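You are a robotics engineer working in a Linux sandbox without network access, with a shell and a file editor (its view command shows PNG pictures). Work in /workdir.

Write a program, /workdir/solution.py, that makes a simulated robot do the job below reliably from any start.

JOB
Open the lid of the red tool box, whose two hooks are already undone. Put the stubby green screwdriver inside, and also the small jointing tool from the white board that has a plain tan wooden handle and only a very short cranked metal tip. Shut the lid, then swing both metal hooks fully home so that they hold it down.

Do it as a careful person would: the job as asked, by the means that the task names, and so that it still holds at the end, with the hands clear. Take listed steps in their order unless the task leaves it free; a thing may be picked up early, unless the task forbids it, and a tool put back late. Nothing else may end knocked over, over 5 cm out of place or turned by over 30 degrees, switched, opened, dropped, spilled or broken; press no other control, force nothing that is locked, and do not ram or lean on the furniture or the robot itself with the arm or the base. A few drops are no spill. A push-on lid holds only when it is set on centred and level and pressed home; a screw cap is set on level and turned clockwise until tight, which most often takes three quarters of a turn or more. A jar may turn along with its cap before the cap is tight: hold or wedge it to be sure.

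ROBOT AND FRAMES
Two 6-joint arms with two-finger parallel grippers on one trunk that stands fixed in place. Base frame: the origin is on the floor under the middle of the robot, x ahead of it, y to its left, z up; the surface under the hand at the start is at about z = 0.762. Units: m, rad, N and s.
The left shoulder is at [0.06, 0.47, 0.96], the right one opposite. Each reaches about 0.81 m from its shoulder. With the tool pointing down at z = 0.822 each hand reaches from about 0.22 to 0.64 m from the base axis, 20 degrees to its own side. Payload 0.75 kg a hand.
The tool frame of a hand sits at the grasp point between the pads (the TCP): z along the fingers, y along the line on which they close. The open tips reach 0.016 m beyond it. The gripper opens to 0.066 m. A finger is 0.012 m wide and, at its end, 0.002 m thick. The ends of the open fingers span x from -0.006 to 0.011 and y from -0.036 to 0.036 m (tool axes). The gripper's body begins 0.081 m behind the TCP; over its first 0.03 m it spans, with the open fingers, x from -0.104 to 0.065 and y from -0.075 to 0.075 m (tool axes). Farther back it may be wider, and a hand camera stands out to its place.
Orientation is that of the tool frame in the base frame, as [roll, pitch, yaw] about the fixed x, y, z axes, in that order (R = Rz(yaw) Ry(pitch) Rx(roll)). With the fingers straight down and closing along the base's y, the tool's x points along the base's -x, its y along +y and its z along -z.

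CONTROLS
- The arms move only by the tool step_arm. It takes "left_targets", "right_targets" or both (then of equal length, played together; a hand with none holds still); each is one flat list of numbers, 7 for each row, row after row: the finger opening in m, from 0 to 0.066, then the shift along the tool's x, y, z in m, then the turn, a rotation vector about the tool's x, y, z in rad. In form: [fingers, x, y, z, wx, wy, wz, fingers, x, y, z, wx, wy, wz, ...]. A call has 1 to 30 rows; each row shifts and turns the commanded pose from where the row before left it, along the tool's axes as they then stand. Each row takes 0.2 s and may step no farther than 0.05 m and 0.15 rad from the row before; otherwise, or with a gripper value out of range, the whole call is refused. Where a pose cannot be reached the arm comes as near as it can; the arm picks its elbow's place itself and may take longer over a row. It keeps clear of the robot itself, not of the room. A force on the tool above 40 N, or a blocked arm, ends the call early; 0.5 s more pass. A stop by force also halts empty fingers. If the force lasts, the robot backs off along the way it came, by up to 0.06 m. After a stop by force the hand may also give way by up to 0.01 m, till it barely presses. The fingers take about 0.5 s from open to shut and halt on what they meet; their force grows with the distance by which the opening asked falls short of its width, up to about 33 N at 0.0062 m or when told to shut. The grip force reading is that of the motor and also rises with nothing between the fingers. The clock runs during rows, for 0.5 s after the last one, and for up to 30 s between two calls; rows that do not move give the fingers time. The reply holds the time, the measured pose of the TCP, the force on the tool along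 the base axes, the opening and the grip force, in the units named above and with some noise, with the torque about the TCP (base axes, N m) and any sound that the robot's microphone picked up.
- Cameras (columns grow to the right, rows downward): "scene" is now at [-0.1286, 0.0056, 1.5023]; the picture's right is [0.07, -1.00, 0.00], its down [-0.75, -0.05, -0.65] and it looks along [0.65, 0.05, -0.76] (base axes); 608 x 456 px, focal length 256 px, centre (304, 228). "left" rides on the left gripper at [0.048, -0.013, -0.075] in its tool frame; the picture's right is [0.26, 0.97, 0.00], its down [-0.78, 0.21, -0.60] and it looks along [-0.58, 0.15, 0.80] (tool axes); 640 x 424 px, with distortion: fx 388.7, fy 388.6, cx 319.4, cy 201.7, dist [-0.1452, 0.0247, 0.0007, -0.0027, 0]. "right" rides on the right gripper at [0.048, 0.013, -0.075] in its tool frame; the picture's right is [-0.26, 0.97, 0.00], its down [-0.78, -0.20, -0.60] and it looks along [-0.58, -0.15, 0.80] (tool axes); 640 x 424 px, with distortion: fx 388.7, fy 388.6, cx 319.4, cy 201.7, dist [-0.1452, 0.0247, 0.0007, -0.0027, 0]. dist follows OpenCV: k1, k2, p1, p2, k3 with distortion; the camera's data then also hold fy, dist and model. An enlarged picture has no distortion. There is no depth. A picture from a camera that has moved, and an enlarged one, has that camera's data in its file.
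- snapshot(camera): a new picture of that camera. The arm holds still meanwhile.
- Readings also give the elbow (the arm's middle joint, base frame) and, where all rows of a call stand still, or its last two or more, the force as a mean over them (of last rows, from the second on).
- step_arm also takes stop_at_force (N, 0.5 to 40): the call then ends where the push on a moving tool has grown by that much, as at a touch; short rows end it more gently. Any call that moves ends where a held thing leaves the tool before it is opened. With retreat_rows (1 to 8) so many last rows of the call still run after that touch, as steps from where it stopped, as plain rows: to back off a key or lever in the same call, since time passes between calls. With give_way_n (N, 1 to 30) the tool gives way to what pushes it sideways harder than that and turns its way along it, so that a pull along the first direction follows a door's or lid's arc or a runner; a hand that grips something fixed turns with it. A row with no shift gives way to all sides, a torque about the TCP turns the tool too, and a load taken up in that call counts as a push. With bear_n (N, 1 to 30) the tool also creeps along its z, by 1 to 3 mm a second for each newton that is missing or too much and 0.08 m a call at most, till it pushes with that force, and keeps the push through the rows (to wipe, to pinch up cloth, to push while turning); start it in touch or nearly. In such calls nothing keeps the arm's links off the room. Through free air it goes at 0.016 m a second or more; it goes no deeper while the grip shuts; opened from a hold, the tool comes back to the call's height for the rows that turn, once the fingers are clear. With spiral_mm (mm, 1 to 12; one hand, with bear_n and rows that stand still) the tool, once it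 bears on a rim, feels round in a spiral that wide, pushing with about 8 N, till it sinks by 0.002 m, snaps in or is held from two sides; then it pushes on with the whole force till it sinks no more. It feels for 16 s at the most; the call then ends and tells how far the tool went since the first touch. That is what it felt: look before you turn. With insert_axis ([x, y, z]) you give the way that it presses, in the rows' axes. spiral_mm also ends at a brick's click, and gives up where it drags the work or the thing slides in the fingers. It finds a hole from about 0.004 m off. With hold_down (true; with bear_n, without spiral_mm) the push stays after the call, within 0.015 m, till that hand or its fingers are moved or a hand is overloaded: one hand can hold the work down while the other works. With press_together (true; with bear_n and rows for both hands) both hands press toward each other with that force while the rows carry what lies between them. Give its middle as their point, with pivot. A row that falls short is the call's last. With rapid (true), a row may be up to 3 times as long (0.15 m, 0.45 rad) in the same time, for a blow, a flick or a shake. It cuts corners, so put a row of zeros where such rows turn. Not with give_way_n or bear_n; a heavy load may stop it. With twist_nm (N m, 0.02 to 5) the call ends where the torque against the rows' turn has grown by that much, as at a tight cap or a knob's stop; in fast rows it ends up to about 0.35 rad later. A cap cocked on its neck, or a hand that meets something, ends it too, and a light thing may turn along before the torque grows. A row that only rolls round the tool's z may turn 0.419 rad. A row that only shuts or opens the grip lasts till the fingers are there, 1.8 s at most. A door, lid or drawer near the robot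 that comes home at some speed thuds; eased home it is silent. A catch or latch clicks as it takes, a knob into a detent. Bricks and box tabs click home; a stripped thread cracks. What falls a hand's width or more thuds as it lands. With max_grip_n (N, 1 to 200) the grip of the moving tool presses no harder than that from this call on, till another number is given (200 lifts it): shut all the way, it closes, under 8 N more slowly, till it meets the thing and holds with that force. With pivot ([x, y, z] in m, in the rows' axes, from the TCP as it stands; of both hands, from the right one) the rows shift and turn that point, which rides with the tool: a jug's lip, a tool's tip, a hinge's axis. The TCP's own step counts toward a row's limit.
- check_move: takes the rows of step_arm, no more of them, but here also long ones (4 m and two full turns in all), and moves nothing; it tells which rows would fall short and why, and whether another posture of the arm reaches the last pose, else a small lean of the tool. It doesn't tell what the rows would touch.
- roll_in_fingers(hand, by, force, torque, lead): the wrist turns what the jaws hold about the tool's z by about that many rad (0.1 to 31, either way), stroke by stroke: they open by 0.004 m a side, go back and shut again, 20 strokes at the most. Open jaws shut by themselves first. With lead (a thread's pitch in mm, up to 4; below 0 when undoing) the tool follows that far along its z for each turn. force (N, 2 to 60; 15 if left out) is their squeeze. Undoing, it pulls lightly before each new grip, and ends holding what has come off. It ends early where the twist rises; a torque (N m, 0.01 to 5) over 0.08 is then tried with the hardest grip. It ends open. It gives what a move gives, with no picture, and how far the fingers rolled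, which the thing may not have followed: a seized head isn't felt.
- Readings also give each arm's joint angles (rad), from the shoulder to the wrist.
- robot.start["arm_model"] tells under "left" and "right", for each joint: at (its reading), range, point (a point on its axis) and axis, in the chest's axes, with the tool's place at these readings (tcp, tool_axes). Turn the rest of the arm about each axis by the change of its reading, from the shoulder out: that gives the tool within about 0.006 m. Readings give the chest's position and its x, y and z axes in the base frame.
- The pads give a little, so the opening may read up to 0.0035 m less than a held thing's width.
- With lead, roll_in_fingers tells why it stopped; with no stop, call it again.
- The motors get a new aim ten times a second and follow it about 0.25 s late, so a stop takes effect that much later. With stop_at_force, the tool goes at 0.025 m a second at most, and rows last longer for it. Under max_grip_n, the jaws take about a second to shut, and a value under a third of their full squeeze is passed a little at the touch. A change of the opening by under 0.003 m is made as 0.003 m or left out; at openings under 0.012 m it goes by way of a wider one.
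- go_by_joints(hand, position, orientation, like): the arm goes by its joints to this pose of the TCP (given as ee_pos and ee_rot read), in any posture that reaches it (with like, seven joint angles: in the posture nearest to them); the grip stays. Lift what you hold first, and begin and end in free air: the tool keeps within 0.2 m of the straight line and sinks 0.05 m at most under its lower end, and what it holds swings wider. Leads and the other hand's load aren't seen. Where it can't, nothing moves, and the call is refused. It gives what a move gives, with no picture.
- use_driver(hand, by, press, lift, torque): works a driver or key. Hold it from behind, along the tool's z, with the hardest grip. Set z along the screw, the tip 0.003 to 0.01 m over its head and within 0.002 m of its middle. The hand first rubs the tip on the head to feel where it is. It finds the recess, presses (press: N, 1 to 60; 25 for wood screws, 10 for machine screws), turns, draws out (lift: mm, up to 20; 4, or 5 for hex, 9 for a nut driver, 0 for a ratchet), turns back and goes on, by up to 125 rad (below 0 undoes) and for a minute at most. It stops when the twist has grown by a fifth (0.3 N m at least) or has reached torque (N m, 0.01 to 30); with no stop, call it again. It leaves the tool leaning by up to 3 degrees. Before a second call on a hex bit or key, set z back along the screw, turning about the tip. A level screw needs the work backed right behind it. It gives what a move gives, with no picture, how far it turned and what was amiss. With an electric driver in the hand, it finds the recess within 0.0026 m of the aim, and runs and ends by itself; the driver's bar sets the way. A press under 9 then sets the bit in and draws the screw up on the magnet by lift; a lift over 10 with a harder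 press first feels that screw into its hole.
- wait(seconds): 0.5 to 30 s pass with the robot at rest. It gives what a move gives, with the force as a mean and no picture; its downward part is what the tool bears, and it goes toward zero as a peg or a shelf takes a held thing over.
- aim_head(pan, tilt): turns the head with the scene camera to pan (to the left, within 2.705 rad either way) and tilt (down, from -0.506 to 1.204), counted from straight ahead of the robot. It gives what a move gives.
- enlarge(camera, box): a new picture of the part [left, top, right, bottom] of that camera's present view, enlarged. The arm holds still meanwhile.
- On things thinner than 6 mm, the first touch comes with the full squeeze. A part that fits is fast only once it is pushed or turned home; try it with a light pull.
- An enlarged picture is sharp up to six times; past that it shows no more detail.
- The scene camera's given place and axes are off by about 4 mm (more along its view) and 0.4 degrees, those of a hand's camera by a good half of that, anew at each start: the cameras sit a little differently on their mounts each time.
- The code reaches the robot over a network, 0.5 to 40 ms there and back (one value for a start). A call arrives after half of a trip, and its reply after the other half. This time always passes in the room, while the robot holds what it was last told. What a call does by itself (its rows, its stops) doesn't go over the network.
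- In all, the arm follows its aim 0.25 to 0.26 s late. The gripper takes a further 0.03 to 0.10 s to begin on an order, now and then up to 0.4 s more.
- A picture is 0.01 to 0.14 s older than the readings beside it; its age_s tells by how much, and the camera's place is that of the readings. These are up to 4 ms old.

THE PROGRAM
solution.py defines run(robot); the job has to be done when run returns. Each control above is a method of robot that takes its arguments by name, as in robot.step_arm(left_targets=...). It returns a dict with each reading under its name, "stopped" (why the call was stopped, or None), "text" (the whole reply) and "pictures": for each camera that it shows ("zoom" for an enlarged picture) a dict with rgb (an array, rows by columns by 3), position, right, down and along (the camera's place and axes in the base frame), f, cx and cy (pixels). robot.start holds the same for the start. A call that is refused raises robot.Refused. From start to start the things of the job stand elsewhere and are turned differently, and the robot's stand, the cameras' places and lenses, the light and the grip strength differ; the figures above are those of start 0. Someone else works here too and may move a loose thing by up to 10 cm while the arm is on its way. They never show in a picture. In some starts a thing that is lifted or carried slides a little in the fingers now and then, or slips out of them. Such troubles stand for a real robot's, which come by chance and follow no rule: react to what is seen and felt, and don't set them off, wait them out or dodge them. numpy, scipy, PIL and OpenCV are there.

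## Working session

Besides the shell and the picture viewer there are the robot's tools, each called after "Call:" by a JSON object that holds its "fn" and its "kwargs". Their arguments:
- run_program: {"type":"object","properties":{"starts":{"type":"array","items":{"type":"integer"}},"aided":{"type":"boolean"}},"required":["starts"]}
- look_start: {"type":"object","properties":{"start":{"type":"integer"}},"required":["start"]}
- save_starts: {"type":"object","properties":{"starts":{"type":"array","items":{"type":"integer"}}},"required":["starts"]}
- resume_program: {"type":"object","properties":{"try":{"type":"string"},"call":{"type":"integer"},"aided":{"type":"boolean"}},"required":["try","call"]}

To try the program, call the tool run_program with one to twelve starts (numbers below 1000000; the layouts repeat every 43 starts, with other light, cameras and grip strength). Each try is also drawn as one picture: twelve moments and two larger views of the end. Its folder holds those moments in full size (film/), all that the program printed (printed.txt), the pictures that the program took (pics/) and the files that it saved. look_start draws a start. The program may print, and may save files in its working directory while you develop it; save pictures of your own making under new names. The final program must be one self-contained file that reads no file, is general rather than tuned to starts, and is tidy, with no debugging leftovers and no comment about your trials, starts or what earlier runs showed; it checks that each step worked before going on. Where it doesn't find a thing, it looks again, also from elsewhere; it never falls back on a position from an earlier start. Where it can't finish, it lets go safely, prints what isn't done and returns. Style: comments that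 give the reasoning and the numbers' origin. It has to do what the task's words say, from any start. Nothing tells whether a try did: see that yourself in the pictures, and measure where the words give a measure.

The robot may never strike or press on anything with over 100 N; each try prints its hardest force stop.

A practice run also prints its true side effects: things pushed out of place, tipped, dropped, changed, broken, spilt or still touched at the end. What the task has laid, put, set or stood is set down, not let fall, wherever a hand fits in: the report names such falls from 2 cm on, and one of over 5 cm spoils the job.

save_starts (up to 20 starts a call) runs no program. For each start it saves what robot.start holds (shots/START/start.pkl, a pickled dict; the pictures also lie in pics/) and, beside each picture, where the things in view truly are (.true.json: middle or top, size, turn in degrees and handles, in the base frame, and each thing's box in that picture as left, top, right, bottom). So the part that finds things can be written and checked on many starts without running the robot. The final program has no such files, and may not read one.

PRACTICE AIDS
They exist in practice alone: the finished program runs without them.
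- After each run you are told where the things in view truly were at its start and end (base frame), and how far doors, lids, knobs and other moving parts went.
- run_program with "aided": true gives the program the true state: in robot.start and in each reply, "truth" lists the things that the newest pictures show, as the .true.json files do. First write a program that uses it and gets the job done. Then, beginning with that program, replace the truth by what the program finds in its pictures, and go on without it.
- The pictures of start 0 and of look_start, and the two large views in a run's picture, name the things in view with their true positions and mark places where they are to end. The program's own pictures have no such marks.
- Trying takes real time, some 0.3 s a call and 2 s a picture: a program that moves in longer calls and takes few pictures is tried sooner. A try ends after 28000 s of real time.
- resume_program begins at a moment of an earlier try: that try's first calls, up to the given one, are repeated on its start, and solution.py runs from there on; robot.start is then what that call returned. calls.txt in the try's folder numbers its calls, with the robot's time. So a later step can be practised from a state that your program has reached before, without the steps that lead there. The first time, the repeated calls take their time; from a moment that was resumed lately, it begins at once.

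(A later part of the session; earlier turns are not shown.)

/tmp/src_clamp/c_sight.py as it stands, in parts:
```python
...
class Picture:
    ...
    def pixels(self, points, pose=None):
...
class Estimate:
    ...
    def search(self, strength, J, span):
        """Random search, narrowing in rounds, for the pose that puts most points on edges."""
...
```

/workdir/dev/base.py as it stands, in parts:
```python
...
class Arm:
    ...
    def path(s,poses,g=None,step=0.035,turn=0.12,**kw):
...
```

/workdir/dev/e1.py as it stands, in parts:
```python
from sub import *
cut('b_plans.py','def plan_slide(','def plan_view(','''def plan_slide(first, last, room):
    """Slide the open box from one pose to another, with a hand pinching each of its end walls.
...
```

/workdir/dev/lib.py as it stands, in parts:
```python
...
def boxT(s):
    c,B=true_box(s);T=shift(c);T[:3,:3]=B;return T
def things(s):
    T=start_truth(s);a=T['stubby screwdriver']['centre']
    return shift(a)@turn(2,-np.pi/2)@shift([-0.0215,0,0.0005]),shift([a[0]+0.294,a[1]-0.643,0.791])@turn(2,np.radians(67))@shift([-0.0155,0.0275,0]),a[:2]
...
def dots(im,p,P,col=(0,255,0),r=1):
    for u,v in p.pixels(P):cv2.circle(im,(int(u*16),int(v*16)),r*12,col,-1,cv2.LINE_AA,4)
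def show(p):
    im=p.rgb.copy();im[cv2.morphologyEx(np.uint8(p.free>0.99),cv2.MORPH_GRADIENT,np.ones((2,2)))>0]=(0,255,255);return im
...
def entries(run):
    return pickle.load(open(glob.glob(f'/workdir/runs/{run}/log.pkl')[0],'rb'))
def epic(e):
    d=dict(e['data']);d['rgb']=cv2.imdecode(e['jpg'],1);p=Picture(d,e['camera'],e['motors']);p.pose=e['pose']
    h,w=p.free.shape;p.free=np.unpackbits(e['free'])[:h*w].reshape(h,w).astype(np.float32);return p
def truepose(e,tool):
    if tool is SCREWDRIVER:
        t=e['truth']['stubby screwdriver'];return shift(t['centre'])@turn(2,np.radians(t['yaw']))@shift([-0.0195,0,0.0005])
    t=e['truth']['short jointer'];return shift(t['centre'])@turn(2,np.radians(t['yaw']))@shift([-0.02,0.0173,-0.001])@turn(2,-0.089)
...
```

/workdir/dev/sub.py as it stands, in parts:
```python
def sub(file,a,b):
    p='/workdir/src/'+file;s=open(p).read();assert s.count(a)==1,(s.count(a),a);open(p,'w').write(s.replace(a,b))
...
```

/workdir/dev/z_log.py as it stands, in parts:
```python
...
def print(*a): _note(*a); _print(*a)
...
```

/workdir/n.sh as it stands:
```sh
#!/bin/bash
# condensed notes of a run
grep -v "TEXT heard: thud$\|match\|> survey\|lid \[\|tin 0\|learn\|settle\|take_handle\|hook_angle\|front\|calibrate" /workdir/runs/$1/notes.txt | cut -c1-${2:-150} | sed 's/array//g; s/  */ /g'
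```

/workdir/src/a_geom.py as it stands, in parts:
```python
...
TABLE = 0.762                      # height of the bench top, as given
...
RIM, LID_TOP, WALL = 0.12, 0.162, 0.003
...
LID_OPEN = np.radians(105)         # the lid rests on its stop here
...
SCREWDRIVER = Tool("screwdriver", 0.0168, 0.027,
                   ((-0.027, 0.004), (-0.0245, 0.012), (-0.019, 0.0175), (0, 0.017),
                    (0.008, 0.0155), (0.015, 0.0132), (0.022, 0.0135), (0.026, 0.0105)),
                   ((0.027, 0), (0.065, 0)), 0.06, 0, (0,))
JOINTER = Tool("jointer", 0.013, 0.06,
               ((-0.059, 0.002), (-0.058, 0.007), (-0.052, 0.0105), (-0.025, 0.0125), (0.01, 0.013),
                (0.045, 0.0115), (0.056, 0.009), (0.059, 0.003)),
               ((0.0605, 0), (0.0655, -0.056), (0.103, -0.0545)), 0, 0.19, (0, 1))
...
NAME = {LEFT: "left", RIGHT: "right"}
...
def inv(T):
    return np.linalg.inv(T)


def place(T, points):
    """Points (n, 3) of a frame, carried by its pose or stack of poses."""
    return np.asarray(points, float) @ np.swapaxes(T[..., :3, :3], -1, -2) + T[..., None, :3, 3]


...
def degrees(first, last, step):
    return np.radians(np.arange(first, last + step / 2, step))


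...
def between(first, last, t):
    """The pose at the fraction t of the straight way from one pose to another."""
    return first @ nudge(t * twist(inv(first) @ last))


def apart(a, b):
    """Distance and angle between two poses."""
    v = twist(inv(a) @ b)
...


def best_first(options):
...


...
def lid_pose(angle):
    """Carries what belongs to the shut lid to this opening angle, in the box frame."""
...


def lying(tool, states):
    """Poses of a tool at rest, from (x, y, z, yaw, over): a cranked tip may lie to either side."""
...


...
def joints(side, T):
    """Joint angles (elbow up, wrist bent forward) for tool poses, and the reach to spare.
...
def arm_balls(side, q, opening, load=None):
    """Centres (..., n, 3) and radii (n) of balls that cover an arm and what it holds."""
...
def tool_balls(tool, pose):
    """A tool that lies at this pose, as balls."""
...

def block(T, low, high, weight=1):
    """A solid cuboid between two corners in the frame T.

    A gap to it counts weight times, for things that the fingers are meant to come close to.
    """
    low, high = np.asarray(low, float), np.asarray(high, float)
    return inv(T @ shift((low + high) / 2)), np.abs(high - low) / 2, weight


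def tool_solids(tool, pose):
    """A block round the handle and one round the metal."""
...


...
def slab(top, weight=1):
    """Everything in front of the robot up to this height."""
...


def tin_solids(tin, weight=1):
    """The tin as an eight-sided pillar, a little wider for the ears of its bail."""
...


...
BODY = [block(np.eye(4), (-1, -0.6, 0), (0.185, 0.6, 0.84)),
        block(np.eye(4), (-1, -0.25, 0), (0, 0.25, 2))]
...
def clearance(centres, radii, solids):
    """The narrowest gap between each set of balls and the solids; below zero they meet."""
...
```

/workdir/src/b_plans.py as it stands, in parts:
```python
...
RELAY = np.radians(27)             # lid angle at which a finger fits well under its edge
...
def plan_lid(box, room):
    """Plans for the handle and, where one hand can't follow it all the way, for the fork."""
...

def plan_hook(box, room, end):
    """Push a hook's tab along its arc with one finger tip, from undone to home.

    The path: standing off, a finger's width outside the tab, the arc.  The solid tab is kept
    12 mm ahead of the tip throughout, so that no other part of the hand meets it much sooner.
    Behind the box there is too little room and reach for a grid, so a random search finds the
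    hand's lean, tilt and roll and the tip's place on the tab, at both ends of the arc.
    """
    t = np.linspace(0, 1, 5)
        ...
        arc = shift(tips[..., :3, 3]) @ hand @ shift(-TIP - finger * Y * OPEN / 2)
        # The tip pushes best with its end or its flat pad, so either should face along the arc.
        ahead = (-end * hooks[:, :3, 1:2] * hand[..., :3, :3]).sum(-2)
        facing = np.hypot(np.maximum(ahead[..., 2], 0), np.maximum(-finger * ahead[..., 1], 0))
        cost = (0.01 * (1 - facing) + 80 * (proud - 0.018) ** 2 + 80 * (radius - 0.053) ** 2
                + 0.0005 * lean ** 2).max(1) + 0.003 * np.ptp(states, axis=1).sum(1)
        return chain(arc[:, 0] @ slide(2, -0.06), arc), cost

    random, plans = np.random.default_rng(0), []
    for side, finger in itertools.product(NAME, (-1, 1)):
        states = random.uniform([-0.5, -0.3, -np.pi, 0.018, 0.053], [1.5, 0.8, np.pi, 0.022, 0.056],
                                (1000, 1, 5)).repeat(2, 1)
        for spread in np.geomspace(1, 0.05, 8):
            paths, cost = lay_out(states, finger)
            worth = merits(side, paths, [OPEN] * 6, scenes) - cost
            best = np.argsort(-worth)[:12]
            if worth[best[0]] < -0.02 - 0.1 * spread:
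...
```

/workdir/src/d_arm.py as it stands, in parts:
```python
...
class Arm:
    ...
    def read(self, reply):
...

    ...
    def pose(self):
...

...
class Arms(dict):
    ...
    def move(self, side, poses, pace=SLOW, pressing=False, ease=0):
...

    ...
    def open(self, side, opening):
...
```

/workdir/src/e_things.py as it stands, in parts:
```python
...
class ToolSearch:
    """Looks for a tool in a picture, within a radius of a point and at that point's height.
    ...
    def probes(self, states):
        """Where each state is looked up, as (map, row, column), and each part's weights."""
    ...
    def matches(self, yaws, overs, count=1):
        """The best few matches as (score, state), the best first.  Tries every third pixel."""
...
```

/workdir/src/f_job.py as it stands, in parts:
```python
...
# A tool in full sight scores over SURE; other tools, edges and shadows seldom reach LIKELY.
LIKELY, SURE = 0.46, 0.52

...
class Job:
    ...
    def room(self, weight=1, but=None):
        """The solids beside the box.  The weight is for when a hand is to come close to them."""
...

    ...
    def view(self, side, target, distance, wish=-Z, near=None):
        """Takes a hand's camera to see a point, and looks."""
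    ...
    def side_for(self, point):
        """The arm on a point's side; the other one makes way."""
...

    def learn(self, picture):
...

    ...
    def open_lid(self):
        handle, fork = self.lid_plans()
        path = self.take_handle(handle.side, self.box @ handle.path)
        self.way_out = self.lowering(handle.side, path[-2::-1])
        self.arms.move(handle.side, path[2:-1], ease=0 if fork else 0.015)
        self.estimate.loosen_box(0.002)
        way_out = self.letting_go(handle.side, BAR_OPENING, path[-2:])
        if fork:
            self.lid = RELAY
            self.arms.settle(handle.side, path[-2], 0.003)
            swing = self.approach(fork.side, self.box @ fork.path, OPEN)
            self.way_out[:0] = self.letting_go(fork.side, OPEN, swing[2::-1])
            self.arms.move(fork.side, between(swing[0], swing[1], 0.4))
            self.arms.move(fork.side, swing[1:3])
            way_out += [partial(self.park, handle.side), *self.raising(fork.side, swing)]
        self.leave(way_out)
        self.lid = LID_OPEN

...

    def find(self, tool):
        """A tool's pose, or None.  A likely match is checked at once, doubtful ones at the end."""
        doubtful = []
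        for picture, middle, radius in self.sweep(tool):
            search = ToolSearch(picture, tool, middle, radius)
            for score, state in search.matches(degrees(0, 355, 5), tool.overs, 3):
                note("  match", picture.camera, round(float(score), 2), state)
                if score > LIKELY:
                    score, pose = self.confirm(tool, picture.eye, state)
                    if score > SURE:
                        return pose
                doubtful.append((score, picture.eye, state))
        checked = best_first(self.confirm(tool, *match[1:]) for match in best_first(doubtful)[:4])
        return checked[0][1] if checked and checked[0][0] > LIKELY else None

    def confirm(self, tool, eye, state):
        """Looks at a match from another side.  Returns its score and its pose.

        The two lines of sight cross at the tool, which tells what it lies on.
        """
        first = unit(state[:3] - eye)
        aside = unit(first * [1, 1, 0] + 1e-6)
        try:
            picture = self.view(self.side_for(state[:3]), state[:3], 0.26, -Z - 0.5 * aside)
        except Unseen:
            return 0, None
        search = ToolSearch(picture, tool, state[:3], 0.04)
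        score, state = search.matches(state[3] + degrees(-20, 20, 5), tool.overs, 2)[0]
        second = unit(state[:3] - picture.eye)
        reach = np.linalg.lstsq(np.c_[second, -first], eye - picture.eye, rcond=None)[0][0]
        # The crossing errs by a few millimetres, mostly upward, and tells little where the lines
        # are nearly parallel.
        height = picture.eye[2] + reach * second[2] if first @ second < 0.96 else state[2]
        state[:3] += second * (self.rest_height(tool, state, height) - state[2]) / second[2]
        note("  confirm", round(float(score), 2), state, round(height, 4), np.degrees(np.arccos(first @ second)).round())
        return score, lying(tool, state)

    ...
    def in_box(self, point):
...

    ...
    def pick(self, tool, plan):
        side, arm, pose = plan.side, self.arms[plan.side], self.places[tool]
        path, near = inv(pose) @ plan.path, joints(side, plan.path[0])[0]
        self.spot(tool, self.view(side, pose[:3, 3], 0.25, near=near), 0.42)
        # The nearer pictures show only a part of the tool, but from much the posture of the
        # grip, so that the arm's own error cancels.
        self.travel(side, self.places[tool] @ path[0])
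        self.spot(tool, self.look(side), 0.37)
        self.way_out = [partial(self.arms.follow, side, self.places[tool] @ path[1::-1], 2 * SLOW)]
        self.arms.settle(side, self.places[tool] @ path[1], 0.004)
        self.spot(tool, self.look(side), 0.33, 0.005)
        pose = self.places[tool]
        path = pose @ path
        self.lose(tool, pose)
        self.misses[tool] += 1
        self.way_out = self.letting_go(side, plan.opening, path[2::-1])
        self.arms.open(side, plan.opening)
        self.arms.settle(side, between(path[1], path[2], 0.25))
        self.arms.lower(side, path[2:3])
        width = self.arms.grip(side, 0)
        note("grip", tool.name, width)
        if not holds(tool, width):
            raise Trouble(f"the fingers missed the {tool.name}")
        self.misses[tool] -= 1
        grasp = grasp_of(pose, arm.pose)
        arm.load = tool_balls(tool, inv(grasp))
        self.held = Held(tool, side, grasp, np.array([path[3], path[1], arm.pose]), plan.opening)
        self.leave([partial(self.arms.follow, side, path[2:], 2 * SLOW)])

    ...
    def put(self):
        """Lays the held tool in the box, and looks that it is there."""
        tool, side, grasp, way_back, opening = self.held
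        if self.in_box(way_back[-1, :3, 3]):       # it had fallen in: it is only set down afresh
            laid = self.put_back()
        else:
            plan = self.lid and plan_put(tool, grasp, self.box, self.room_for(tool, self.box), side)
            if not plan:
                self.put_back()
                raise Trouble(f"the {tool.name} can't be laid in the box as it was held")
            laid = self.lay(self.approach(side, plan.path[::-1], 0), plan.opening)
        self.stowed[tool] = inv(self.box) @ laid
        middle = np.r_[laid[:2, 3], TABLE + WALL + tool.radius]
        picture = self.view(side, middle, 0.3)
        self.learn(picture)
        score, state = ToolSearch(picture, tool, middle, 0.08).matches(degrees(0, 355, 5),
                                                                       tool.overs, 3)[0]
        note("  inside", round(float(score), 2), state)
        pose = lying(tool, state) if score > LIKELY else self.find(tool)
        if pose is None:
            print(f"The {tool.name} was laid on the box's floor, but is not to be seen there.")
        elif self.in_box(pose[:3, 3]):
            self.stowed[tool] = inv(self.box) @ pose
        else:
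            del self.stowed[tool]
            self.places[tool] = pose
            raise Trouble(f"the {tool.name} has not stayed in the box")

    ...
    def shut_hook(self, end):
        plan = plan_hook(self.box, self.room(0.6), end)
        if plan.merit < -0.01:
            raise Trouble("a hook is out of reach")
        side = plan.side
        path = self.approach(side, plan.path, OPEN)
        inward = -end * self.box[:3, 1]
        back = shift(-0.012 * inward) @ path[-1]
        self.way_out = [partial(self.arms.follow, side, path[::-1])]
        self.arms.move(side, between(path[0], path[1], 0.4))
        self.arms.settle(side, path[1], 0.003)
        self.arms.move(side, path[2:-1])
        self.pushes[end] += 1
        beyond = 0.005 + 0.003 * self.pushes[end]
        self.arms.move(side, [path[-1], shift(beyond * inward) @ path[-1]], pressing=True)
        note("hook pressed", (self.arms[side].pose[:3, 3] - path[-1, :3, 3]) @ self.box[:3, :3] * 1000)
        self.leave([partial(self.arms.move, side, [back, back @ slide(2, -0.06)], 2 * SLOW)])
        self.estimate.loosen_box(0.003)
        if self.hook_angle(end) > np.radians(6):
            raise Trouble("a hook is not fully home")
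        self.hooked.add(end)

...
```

```bash
cd /workdir && ./n.sh 026_start150 130 | sed -n 5,75p; echo; ./n.sh 026_start139 130 | grep -v spot
```

```text
[30] > open_lid
[43] room 5 -1 [ -3. -20. 24.]
[43] > slide_box
[48] pinch 1 0.004 [ 1. -199. 100.]
[52] force 31
[53] force 31
[54] force 33
[54] pinch -1 0.0066 [ 1. 200. 107.]
[55] truth tool box [0.41, -0.233, 0.822] -> [0.406, -0.238, 0.822] 80.0
[56] truth tool box [0.406, -0.238, 0.822] -> [0.402, -0.249, 0.822] 91.0
[56] slid 0.15958396909854067 0.16969201224606267 [-8.7, 25.2, 0.4] [-15.7, 1.0, -2.9]
[64] room 5 6 False
[64] > stow screwdriver
[64] > pick screwdriver
[67] spot 0.83 [ 0.382 0.13 0.94 -1.582 0. ] [8.2 5.5 0.5]
[69] spot 0.65 [ 0.38 0.132 0.94 -1.548 0. ] [-1.9 -2.1 -0.1]
[71] spot 0.64 [ 0.379 0.132 0.94 -1.545 0. ] [ 0.1 -1.2 0. ]
[75] lower [ 0.8 -0.6 3.3]
[77] grip screwdriver 0.0299
[78] truth stubby screwdriver [0.38, 0.11, 0.941] -> [0.379, 0.111, 1.003] -90.0
[78] > put
[79] truth stubby screwdriver [0.379, 0.111, 1.003] -> [0.387, -0.261, 0.953] -74.0
[81] truth stubby screwdriver [0.387, -0.261, 0.953] -> [0.385, -0.266, 0.957] -75.0
[82] truth stubby screwdriver [0.385, -0.266, 0.957] -> [0.389, -0.262, 0.808] -75.0
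[82] lower [2.6 2.1 0.8]
[85] truth stubby screwdriver [0.386, -0.265, 0.806] -> [0.393, -0.287, 0.782] -73.0
[89] inside 0.69 [ 0.387 -0.266 0.782 4.959 0. ]
[92] room 4 7 False
[92] > stow jointer
[92] > pick jointer
[94] spot 0.58 [ 0.645 -0.543 0.793 1.108 0. ] [ 6.6 -0.1 0. ]
[96] spot 0.53 [ 0.645 -0.539 0.793 1.106 0. ] [ 4.1 1.4 -0.3]
[98] spot 0.5 [ 0.644 -0.54 0.793 1.104 0. ] [-1.9 -0. 0. ]
[101] lower [-1.2 -0.2 -2.2]
[103] truth short jointer [0.674, -0.533, 0.792] -> [0.678, -0.538, 0.793] 57.0
[103] grip jointer 0.0231
[104] truth short jointer [0.678, -0.538, 0.793] -> [0.674, -0.554, 0.792] 61.0
[104] STOPPED stopped in row 5 (right hand): the held thing left the tool; the commanded pose is now the measured one
[104] Trying again, as stopped in row 5 (right hand): the held thing left the tool; the commanded pose is now the measured one.
[109] > find jointer
[113] confirm 0.64 [ 0.649 -0.555 0.793 1.012 0. ] 0.7966 59.0
[116] room 4 4 False
[116] > stow jointer
[116] > pick jointer
[118] spot 0.62 [ 0.646 -0.561 0.793 0.987 0. ] [-6.6 -0.5 0.1]
[120] spot 0.47 [ 0.647 -0.554 0.793 1.041 0. ] [ 6.5 3.6 -0.7]
[122] spot 0.44 [ 0.645 -0.559 0.793 1.043 0. ] [-6. -0.8 0.1]
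[125] lower [-1.7 -0.3 -2.5]
[127] truth pointing jointer [0.781, -0.572, 0.792] -> [0.785, -0.583, 0.792] 38.0
[127] grip jointer 0.0235
[128] truth short jointer [0.678, -0.556, 0.792] -> [0.675, -0.553, 0.859] 56.0
[128] > put
[129] truth short jointer [0.675, -0.553, 0.859] -> [0.447, -0.167, 0.954] 97.0
[132] truth short jointer [0.446, -0.167, 0.954] -> [0.441, -0.163, 0.946] 97.0
[133] truth short jointer [0.441, -0.163, 0.946] -> [0.442, -0.165, 0.801] 97.0
[133] lower [ 0.5 -1.1 1.5]
[135] truth short jointer [0.442, -0.165, 0.801] -> [0.45, -0.172, 0.778] 96.0
[139] inside 0.44 [ 0.426 -0.198 0.778 1.589 0. ]
[139] > find jointer
[147] confirm 0.42 [ 0.426 -0.19 0.778 1.534 0. ] 0.7772 32.0
[153] confirm 0.31 [ 0.268 -0.222 0.775 1.977 1. ] 0.784 4.0
[189] confirm 0.52 [0.657 0.219 0.775 0.073 0. ] 0.784 11.0
[208] confirm 0.52 [0.655 0.217 0.775 0.157 0. ] 0.784 12.0
[211] confirm 0.27 [ 0.286 -0.372 0.793 1.684 1. ] 0.7889 58.0
[214] confirm 0.39 [0.649 0.192 0.775 0.36 0. ] 0.7838 30.0
[217] confirm 0.41 [ 0.304 -0.088 0.841 1.493 0. ] 0.8448 33.0
[217] Trying again, as the jointer has not stayed in the box.
[220] room 4 -12 False
[220] > stow jointer
[220] Trying again, as no hand can both take the jointer and lay it in the box.
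[222] > find jointer

[17] > find screwdriver
[20] confirm 0.77 [0.376 0.374 0.94 4.737 0. ] 0.9419 74.0
[23] > find jointer
[28] confirm 0.61 [ 0.643 -0.299 0.793 1.1 0. ] 0.7958 62.0
[31] > open_lid
[39] truth tool box [0.374, 0.06, 0.822] -> [0.376, 0.053, 0.822] 50.0
[41] truth tool box [0.377, 0.05, 0.822] -> [0.38, 0.046, 0.834] 48.0
[42] truth tool box [0.38, 0.046, 0.834] -> [0.384, 0.044, 0.822] 48.0
[44] TEXT left hand out of reach, approached as far as the arm can: row 14 (row 14: the arm would meet the robot's body; short by 
[47] room 5 1 [-22. -7. 27.]
[47] > slide_box
[53] pinch 1 0.0038 [ 2. -198. 98.]
[58] pinch -1 0.0051 [ -1. 200. 105.]
[59] truth tool box [0.383, 0.042, 0.822] -> [0.372, 0.047, 0.822] 60.0
[60] truth tool box [0.372, 0.047, 0.822] -> [0.361, 0.055, 0.822] 73.0
[60] slid 0.17760335566179686 0.18405854682679185 [15.4, -9.6, -5.7] [-12.7, -12.0, -1.7]
[68] room 5 9 False
[68] > stow screwdriver
[68] > pick screwdriver
[78] lower [0.2 0.2 0.1]
[79] grip screwdriver 0.0346
[80] truth stubby screwdriver [0.378, 0.363, 0.939] -> [0.377, 0.364, 1.007] -91.0
[80] > put
[81] truth stubby screwdriver [0.377, 0.364, 1.007] -> [0.361, 0.121, 0.937] -104.0
[84] truth stubby screwdriver [0.359, 0.118, 0.933] -> [0.359, 0.12, 0.785] -104.0
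[84] lower [-1.2 0.7 0.4]
[86] truth stubby screwdriver [0.359, 0.12, 0.785] -> [0.35, 0.123, 0.783] -105.0
[90] inside 0.78 [0.353 0.139 0.782 4.503 0. ]
[93] room 4 9 False
[93] > stow jointer
[93] > pick jointer
[103] lower [-1.5 -0.5 -1.4]
[105] grip jointer 0.0234
[106] truth short jointer [0.674, -0.282, 0.792] -> [0.673, -0.285, 0.86] 67.0
[106] > put
[107] truth short jointer [0.673, -0.285, 0.86] -> [0.415, 0.095, 0.94] 76.0
[110] truth short jointer [0.415, 0.095, 0.94] -> [0.415, 0.1, 0.929] 77.0
[112] truth short jointer [0.414, 0.096, 0.927] -> [0.415, 0.096, 0.933] 77.0
[113] truth short jointer [0.415, 0.096, 0.933] -> [0.414, 0.1, 0.788] 78.0
[113] lower [-0.1 3.4 5.1]
[116] truth short jointer [0.414, 0.098, 0.788] -> [0.419, 0.096, 0.778] 79.0
[120] inside 0.5 [0.39 0.077 0.778 1.287 0. ]
[124] room 3 9 False
[124] > shut_lid
[144] > shut_hook -1
[150] hook pressed [2.663 3.557 1.575]
[153] hook -1 0.54 0.27 2
[156] > shut_hook 1
[163] hook pressed [ 2.123 2.04 -0.601]
[166] hook 1 0.54 0.32 2
[170] Both tools are in the box; the lid is shut and both hooks are home.
[170] cpu 402
```

View /workdir/runs/026_start150/film.png

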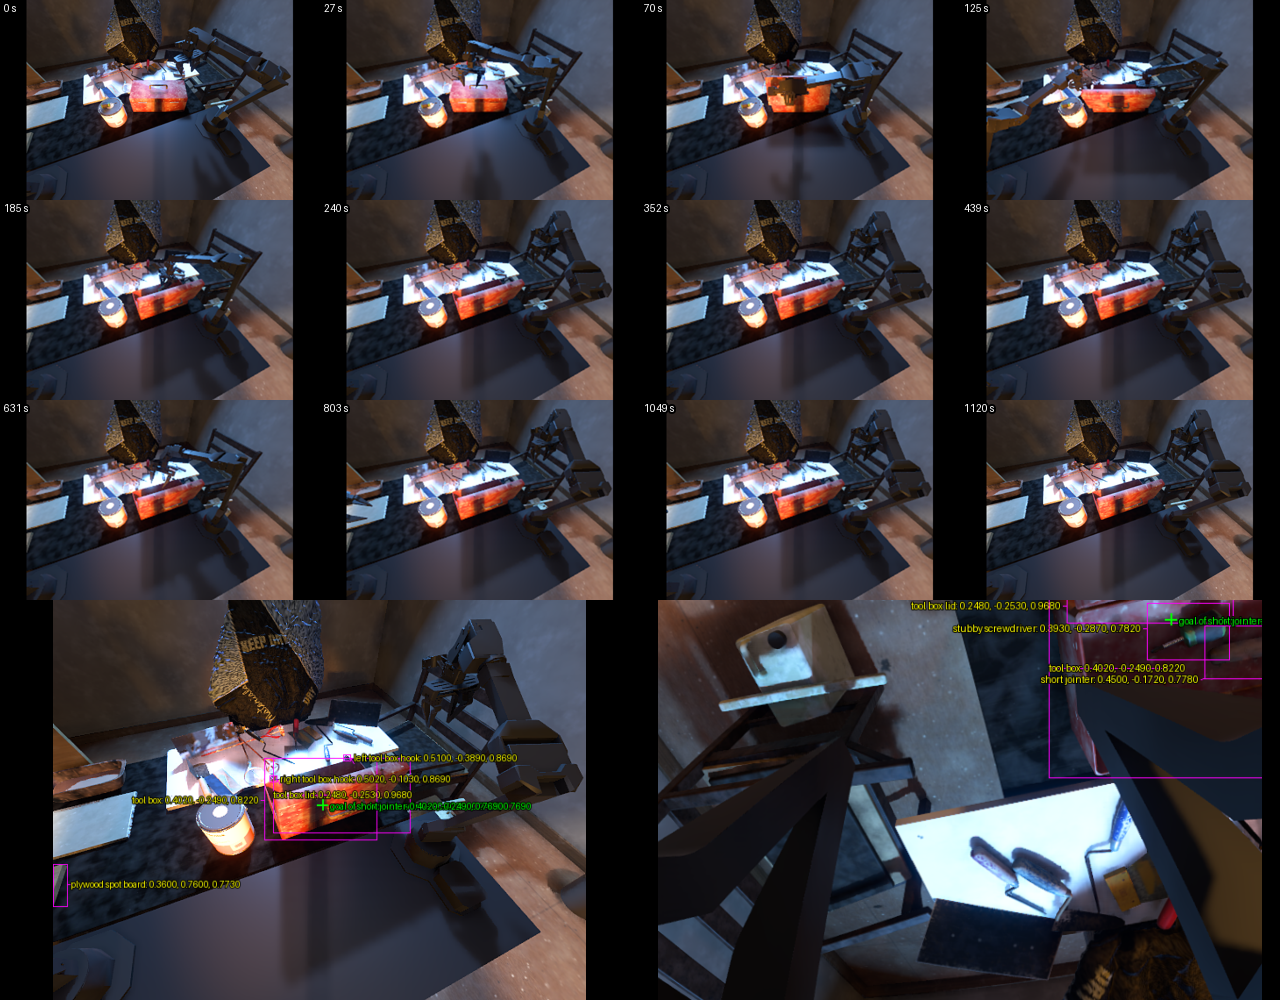

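```bash
cd /workdir/dev && cat > g.py <<'E'
from lib import *
L=entries('026_start150');ims=[]
for e in L:
    if e['call'] in (139,147,189,208):
        p=epic(e);im=show(p);ims.append(im)
        st={139:[0.426,-0.198,0.778,1.589,0],147:[0.426,-0.19,0.778,1.534,0],189:[0.657,0.219,0.775,0.073,0],208:[0.655,0.217,0.775,0.157,0]}[e['call']]
        st=np.array(st);S=ToolSearch(p,JOINTER,st[:3]+[0,0,0.018*(st[0]>0.6)],0.04);sc,st=S.matches(st[3]+degrees(-20,20,5),(0,1),2)[0]
        pr,w=S.probes(st[None]);print(e['call'],round(sc,2),st,(w@S.maps[1][pr].T).ravel().round(2))
        dots(im,p,tool_balls(JOINTER,lying(JOINTER,st))[:,:3],(255,0,255),1)
cv2.imwrite('../view/a.png',np.vstack([np.hstack(ims[:2]),np.hstack(ims[2:])])[...,::-1])
E
python g.py; sed -n '/open_lid/,/slide_box/p' ../runs/026_start139/notes.txt | cut -c1-220
```

```text
139 0.45 [ 0.427 -0.198  0.778  1.549  0.   ] [0.3  0.5  0.53 0.57 0.3  0.61 0.35]
147 0.42 [ 0.427 -0.191  0.778  1.551  0.   ] [0.31 0.49 0.37 0.41 0.29 0.55 0.47]
189 0.48 [0.656 0.218 0.793 0.099 0.   ] [0.36 0.52 0.51 0.41 0.46 0.45 0.44]
208 0.46 [0.657 0.217 0.793 0.171 0.   ] [0.36 0.63 0.58 0.34 0.44 0.36 0.5 ]
[31] > open_lid
[31] > take_handle -1
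[34]   learn -1 True [  0.75 107.     1.61] box [0.376 0.055] -38.6 (array([ 0.1, -3.4]), 'lid', -0.0)
[36]   settle -1 0.7
[39]   truth tool box [0.374, 0.06, 0.822] -> [0.376, 0.053, 0.822] 50.0
[41]   truth tool box [0.377, 0.05, 0.822] -> [0.38, 0.046, 0.834] 48.0
[42]   truth tool box [0.38, 0.046, 0.834] -> [0.384, 0.044, 0.822] 48.0
[43] > survey
[44] TEXT left hand out of reach, approached as far as the arm can: row 14 (row 14: the arm would meet the robot's body; short by 0.019 m and 0.105 rad)
[46] lid [1.02 1.1 ]
[46]   learn 0 True [  0.6  532.     4.48] box [0.384 0.042] -42.1 (array([ 0.2, -2.4]), 'lid', 105.0)
[47] tin 0.80978024 [0.374 0.36 ]
[47] room 5 1 [-22.  -7.  27.]
[47] > slide_box
```

View /workdir/view/a.png

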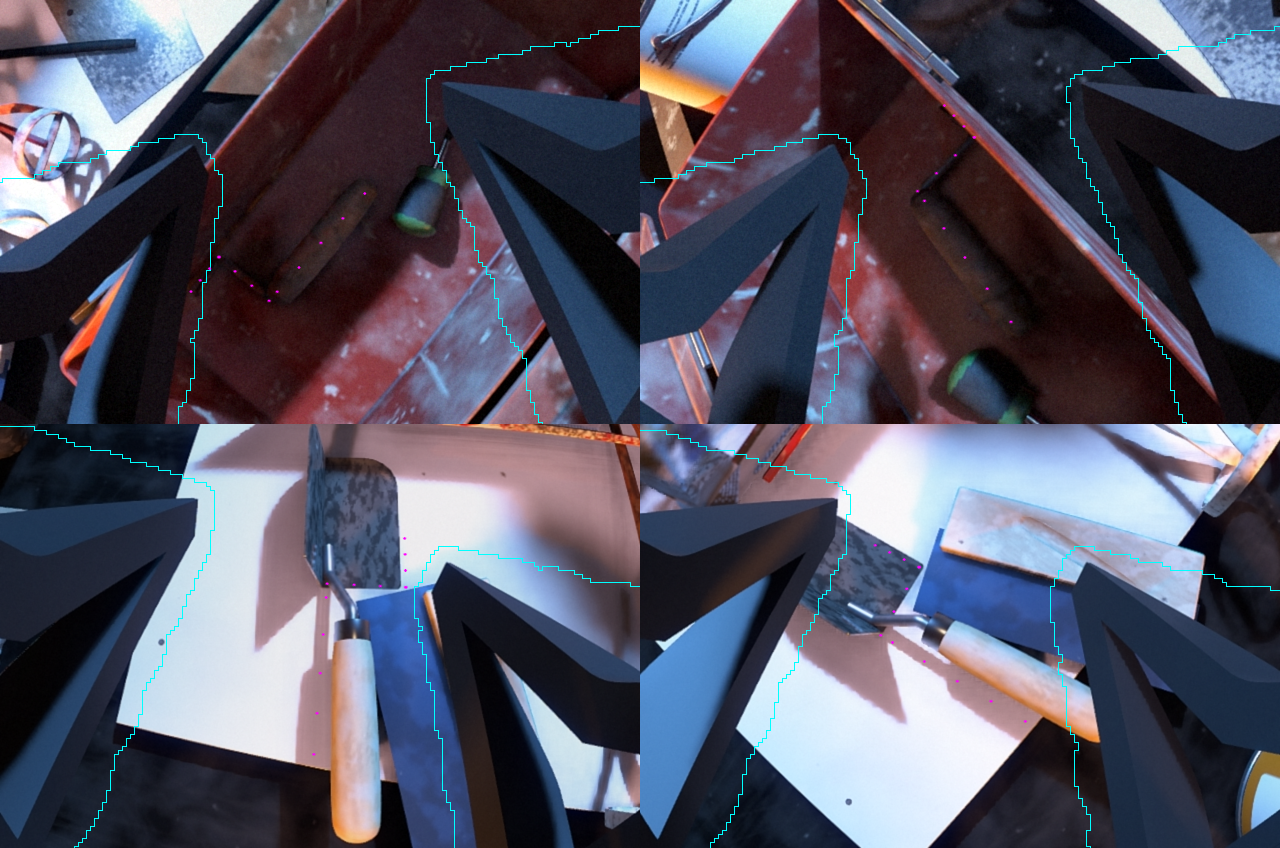

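```bash
cd /workdir/dev && cat > g.py <<'E'
from lib import *
import re
T,F,I=[],[],[]
for d in sorted(glob.glob('/workdir/runs/02[0-9]_*'))+sorted(glob.glob('/workdir/runs/01[4-9]_*')):
    if not os.path.exists(d+'/log.pkl'): continue
    txt=open(d+'/notes.txt').read()
    sp={int(m[1]):(m[2],float(m[3]),np.array(m[4].split(),float)) for m in re.finditer(r'\[(\d+)\]   (confirm|inside) (\S+) \[([^\]]*)\]',txt)}
    if not sp: continue
    for e in pickle.load(open(d+'/log.pkl','rb')):
        if e['call'] in sp and 'short jointer' in e['truth']:
            kind,sc,st=sp[e['call']]
            if kind=='confirm' and 'jointer' in e['what']:
                (T if np.linalg.norm(truepose(e,JOINTER)[:2,3]-st[:2])<0.03 else F).append(sc)
            if kind=='inside':
                p=epic(e)
                if abs(st[2]-0.782)<0.001:
                    I.append(round(float(ToolSearch(p,JOINTER,np.r_[e['box'][:2,3]*0.3+0.7*st[:2],0.778],0.08).matches(degrees(0,355,5),(0,1),3)[0][0]),2))
                else: I.append(-sc)
print(sorted(T));print(sorted(F));print(sorted(I))
E
OMP_NUM_THREADS=1 python g.py
```

```text
[0.42, 0.45, 0.45, 0.46, 0.48, 0.5, 0.5, 0.51, 0.52, 0.52, 0.52, 0.53, 0.53, 0.53, 0.53, 0.53, 0.53, 0.53, 0.54, 0.54, 0.54, 0.54, 0.54, 0.54, 0.56, 0.57, 0.57, 0.58, 0.58, 0.58, 0.58, 0.59, 0.6, 0.6, 0.61, 0.62, 0.64, 0.64, 0.7, 0.71, 0.72]
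[0.27, 0.31, 0.33, 0.33, 0.34, 0.34, 0.36, 0.37, 0.37, 0.37, 0.39, 0.39, 0.41, 0.42, 0.47, 0.47, 0.51, 0.52, 0.52, 0.52, 0.53]
[-0.71, -0.71, -0.71, -0.71, -0.7, -0.69, -0.64, -0.63, -0.62, -0.59, -0.56, -0.54, -0.54, -0.53, -0.53, -0.5, -0.49, -0.47, -0.47, -0.47, -0.47, -0.47, -0.45, -0.45, -0.44, -0.43, 0.3, 0.31, 0.32, 0.32, 0.33, 0.34, 0.34, 0.34, 0.34, 0.34, 0.34, 0.35, 0.36, 0.36, 0.36, 0.37, 0.37, 0.37, 0.37, 0.37, 0.37, 0.38, 0.39, 0.39, 0.39, 0.39]
```

```bash
cd /workdir && sed -n 30,46p runs/026_start139/calls.txt | cut -c1-200; ls runs/026_start139/film | head -20; cd dev; cat > g2.py <<'E'
from lib import *
for s in range(43):
    b=boxT(s);sd,jt,tin=things(s)
    m,h,f=plan_lid(b,BODY+tin_solids(tin)+tool_solids(SCREWDRIVER,sd)+[slab(TABLE)])
    if b[0,0]>0:
        q,sp=joints(h.side,h.path);rel=[(inv(b@lid_pose(a))@p) for a,p in ((0,h.path[1]),(RELAY if f else LID_OPEN,h.path[-2]))]
        print(s,round(m*1000),NAME[h.side],bool(f),(inv(b)@h.path[1])[:3,2].round(2),(inv(b)@h.path[-2])[:3,2].round(2),h.path[-2,:3,3].round(2),h.path[-1,:3,3].round(2),'body',(clearance(*arm_balls(h.side,q,0.04),BODY).min()*1000).round())
E
OMP_NUM_THREADS=1 python g2.py
```

```text
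30 59.1 s enlarge
31 59.3 s enlarge
32 60.7 s step_arm
33 65.7 s step_arm
34 65.7 s snapshot
35 67.5 s step_arm
36 68.8 s step_arm
37 70.8 s step_arm
38 76.3 s step_arm
39 81.8 s step_arm
40 87.2 s step_arm
41 92.5 s step_arm
42 93.5 s step_arm
43 95.4 s step_arm
44 99.2 s step_arm
45 103.2 s step_arm
46 103.2 s enlarge
00_0s.png
01_19s.png
02_44s.png
03_66s.png
04_82s.png
05_99s.png
06_160s.png
07_195s.png
08_230s.png
09_275s.png
10_347s.png
11_397s.png
0 8 left False [ 0.16 -0.34 -0.93] [ 0.77 -0.34 -0.54] [0.22 0.09 0.96] [0.18 0.13 0.99] body 4.0
1 15 right True [ 0. -0. -1.] [ 0.45  0.   -0.89] [ 0.31 -0.13  0.99] [ 0.28 -0.13  1.05] body 87.0
4 15 left True [ 0.38 -0.64 -0.66] [ 0.46 -0.64 -0.61] [ 0.36 -0.09  0.99] [ 0.35 -0.04  1.03] body 106.0
6 18 right False [ 0.13  0.64 -0.75] [0.69 0.64 0.32] [ 0.28 -0.36  0.96] [ 0.27 -0.42  0.93] body 13.0
10 10 left False [ 0.17  0.17 -0.97] [0.98 0.17 0.09] [0.24 0.2  0.96] [0.18 0.23 0.95] body 17.0
13 8 right False [-0.15  0.5  -0.85] [ 0.71  0.5  -0.5 ] [ 0.25 -0.03  0.96] [ 0.2  -0.06  0.99] body 4.0
15 8 right False [ 0.    0.34 -0.94] [ 0.77  0.34 -0.54] [ 0.23 -0.15  0.96] [ 0.18 -0.18  0.99] body 9.0
20 9 right False [ 0.    0.17 -0.98] [ 0.89  0.17 -0.42] [ 0.26 -0.19  0.96] [ 0.21 -0.21  0.98] body 8.0
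21 10 right False [ 0.   -0.17 -0.98] [ 0.81 -0.17 -0.56] [ 0.24 -0.14  0.96] [ 0.19 -0.11  0.99] body 8.0
23 17 left True [ 0.26 -0.64 -0.72] [ 0.35 -0.64 -0.68] [ 0.34 -0.09  0.99] [ 0.33 -0.04  1.04] body 105.0
25 9 right False [ 0.34 -0.17 -0.93] [ 0.81 -0.17 -0.56] [ 0.26 -0.12  0.96] [ 0.2  -0.09  0.99] body 3.0
29 19 right True [ 0.    0.34 -0.94] [ 0.43  0.34 -0.84] [ 0.36 -0.07  0.99] [ 0.34 -0.1   1.05] body 112.0
34 9 right False [ 0.    0.17 -0.98] [ 0.81  0.17 -0.56] [ 0.2  -0.18  0.96] [ 0.15 -0.21  0.99] body 7.0
35 8 right False [ 0.    0.34 -0.94] [ 0.77  0.34 -0.54] [ 0.24 -0.16  0.96] [ 0.19 -0.19  0.99] body 14.0
36 21 left True [ 0.   -0.17 -0.98] [ 0.45 -0.17 -0.88] [0.32 0.06 0.99] [0.29 0.09 1.05] body 100.0
39 14 right False [-0.17 -0.   -0.98] [1.   0.   0.09] [ 0.23 -0.23  0.96] [ 0.17 -0.25  0.95] body 13.0
40 19 left True [ 0.   -0.64 -0.77] [ 0.35 -0.64 -0.68] [ 0.38 -0.03  0.99] [0.36 0.02 1.04] body 114.0
```

```bash
cd /workdir/dev && for d in ../runs/02[2-6]_*; do echo $(basename $d) $(sed -n '/> open_lid/,/> survey/p;/> shut_lid/,/> survey/p' $d/notes.txt | grep "truth tool box\|STOP\|TEXT\|force" | cut -c1-90 | sed 's/truth tool box//;s/  */ /g' | tr '\n' ' '); done; cat > g.py <<'E'
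from lib import *
import re
ims=[]
for d in sorted(glob.glob('/workdir/runs/02[0-9]_*'))+sorted(glob.glob('/workdir/runs/01[4-9]_*')):
    if not os.path.exists(d+'/log.pkl'): continue
    txt=open(d+'/notes.txt').read()
    sp={int(m[1]):(m[2],float(m[3]),np.array(m[4].split(),float)) for m in re.finditer(r'\[(\d+)\]   (confirm) (\S+) \[([^\]]*)\]',txt)}
    if not sp: continue
    for e in pickle.load(open(d+'/log.pkl','rb')):
        if e['call'] in sp and 'short jointer' in e['truth'] and 'jointer' in e['what']:
            kind,sc,st=sp[e['call']];ok=np.linalg.norm(truepose(e,JOINTER)[:2,3]-st[:2])<0.03
            if (ok and sc<0.525) or (not ok and sc>0.45):
                p=epic(e);im=show(p);dots(im,p,tool_balls(JOINTER,lying(JOINTER,st))[:,:3],(255,0,255),2)
                u,v=np.clip(p.pixels(st[:3]),(160,160),(480,264)).astype(int);im=cv2.resize(im[v-160:v+160,u-160:u+160],(250,250),interpolation=cv2.INTER_AREA)
                cv2.putText(im,'%s %.2f %s'%('T' if ok else 'F',sc,d.split('/')[-1].replace('start','')),(2,14),0,0.5,(0,255,0),1);ims.append(im)
ims+=[0*ims[0]]*(-len(ims)%5)
cv2.imwrite('../view/a.png',np.vstack([np.hstack(ims[i:i+5]) for i in range(0,len(ims),5)])[...,::-1])
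E
OMP_NUM_THREADS=1 python g.py
```

```text
022_start133 [142] TEXT heard: thud
022_start135
022_start139
022_start150
022_start152 [159] force 33
022_start154
023_start133
024_start133
024_start135
024_start139
024_start150
024_start152
025_start133 [37] [0.389, -0.14, 0.822] -> [0.383, -0.132, 0.822] 69.0
025_start135
025_start150
025_start154 [143] TEXT heard: thud
026_start139 [39] [0.374, 0.06, 0.822] -> [0.376, 0.053, 0.822] 50.0 [41] [0.377, 0.05, 0.822] -> [0.38, 0.046, 0.834] 48.0 [42] [0.38, 0.046, 0.834] -> [0.384, 0.044, 0.822] 48.0
026_start150
026_start152 [37] [0.367, -0.137, 0.822] -> [0.363, -0.13, 0.822] 69.0 [143] force 33
026_start43 [36] [0.408, 0.033, 0.822] -> [0.403, 0.039, 0.822] 73.0sed: can't read ../runs/023_start133/notes.txt: No such file or directory
```

View /workdir/view/a.png

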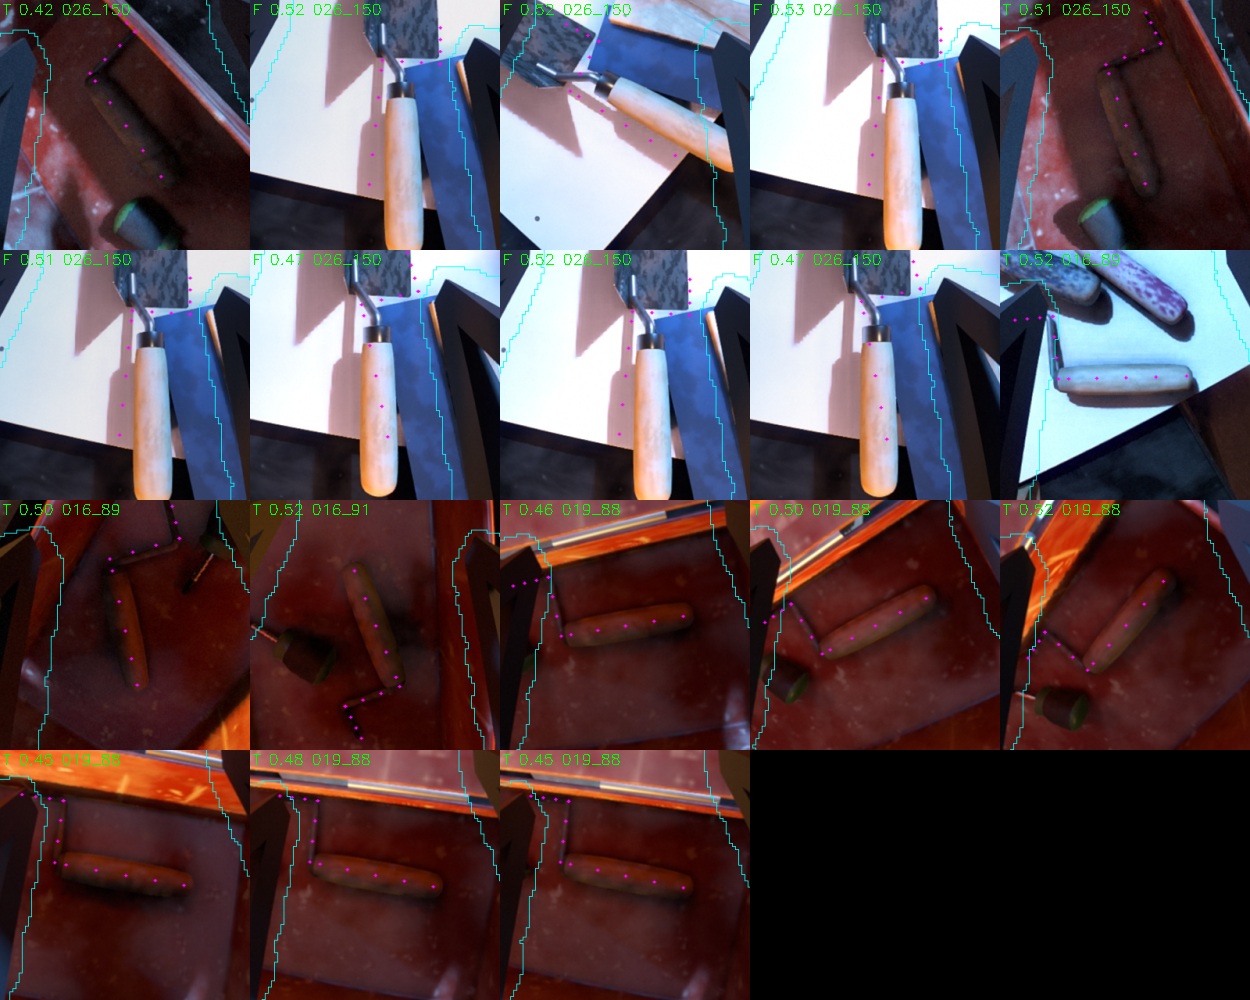

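```bash
cd /workdir/dev && python - <<'E'
from sub import *
sub('a_geom.py','''def block(T, low, high, weight=1):''','''def middle_of(tool, pose):
    """The point half way between a tool's two ends."""
    return tool_balls(tool, pose)[[0, -1], :3].mean(0)


def block(T, low, high, weight=1):''')
sub('f_job.py','''LIKELY, SURE = 0.46, 0.52''','''LIKELY, SURE = 0.46, 0.55''')
sub('f_job.py','''            search = ToolSearch(picture, tool, middle, radius)
            for score, state in search.matches(degrees(0, 355, 5), tool.overs, 3):
''','''            for score, state in self.matches(tool, picture, middle, radius, degrees(0, 355, 5)):
''')
sub('f_job.py','''    def find(self, tool):''','''    def matches(self, tool, picture, middle, radius, yaws):
        """The best few matches as (score, state), weighed by their place.

        The shade in the box costs about 0.07, and a lost tool is seldom far from where it was.
        """
        return best_first(
            (score + 0.07 * self.in_box(state)
             - 0.15 * np.linalg.norm(state[:2] - self.lost.get(tool, state)[:2]), state)
            for score, state in ToolSearch(picture, tool, middle, radius).matches(yaws, tool.overs, 3))

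    def find(self, tool):''')
sub('f_job.py','''            picture = self.view(self.side_for(state[:3]), state[:3], 0.26, -Z - 0.5 * aside)''','''            picture = self.view(self.side_for(state), middle_of(tool, lying(tool, state)), 0.28,
                                -Z - 0.5 * aside)''')
sub('f_job.py','''        search = ToolSearch(picture, tool, state[:3], 0.04)
        score, state = search.matches(state[3] + degrees(-20, 20, 5), tool.overs, 2)[0]
''','''        score, state = self.matches(tool, picture, state[:3], 0.04, state[3] + degrees(-20, 20, 5))[0]
''')
sub('f_job.py','''self.view(side, pose[:3, 3], 0.25, near=near)''','''self.view(side, middle_of(tool, pose), 0.26, near=near)''')
sub('f_job.py','''        middle = np.r_[laid[:2, 3], TABLE + WALL + tool.radius]
        picture = self.view(side, middle, 0.3)
        self.learn(picture)
        score, state = ToolSearch(picture, tool, middle, 0.08).matches(degrees(0, 355, 5),
                                                                       tool.overs, 3)[0]
''','''        picture = self.view(side, middle_of(tool, laid), 0.3)
        self.learn(picture)
        floor = np.r_[laid[:2, 3], TABLE + WALL + tool.radius]
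        score, state = self.matches(tool, picture, floor, 0.08, degrees(0, 355, 5))[0]
''')
sub('f_job.py','''        self.arms.move(handle.side, path[2:-1], ease=0 if fork else 0.015)
''','''        if not fork:       # 10 mm short of its stop, lest the box tip; the opening fingers lower it
            path[-2] = between(path[-2], path[-3], 0.01 / apart(path[-2], path[-3])[0])
        self.arms.move(handle.side, path[2:-1], ease=0 if fork else 0.01)
''')
E
cd ..; ./mk.sh dev/z_log.py; grep -n "heard" runs/02[56]_*/notes.txt | cut -c1-100; sed -n '/> shut_lid/,/> survey/p' runs/025_start154/notes.txt | cut -c1-150
```

```text
2015 solution.py
runs/025_start154/notes.txt:133:[143] TEXT heard: thud
[128] > shut_lid
[130]   learn 1 True [  0.88 288.     1.29] box [ 0.423 -0.133] -3.7 (array([ 5.3, -2.7]), 'lid', 105.0)
[134]   settle 1 0.9
[134] > take_handle -1
[137]   learn -1 True [  0.8  106.     1.79] box [ 0.424 -0.134] -3.6 (array([ 5.8, -3.8]), 'lid', 25.7)
[139]   settle -1 1.7
[143] TEXT heard: thud
[145] > survey
```

```bash
cd /workdir/dev && python - <<'E'
from sub import *
sub('b_plans.py','def plan_hook(box, room, end):','def plan_hook(box, room, end, seed=0):')
sub('b_plans.py','random, plans = np.random.default_rng(0), []','random, plans = np.random.default_rng(seed), []')
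sub('f_job.py','''        plan = plan_hook(self.box, self.room(0.6), end)
''','''        plan = plan_hook(self.box, self.room(0.6), end, seed=self.setbacks)
''')
E
cd ..; ./mk.sh dev/z_log.py
cat > r.sh <<'E'
#!/bin/bash
# one line per try: oddities
for d in /workdir/runs/$1_*; do n=$d/notes.txt; echo "== $(basename $d) L$(( ${d##*start} % 43 )) conf $(grep -o 'confirm [0-9.]*' $n | cut -d' ' -f2 | xargs) | in $(grep -o 'inside [0-9.]*' $n | cut -d' ' -f2 | xargs) | spotmin $(grep -o 'spot [0-9.]*' $n | cut -d' ' -f2 | sort -n | head -1) | room $(grep -o 'room [0-9] [-0-9]*' $n | cut -d' ' -f3 | xargs) | hook $(grep '\] hook -\?1 ' $n | cut -d' ' -f4- | tr '\n' ';') $(grep -o 'cpu.*' $n)"
grep "STOP\|TEXT\|Trying\|Error\|Not done\|force 3[6-9]\|force [4-9]\|learn .* False\|truth " $n | grep -v "truth stubby\|truth short j\|Trying again, as stopped" | cut -c1-140 | sed 's/  */ /g'; done
E
chmod +x r.sh
```

```text
2015 solution.py
```

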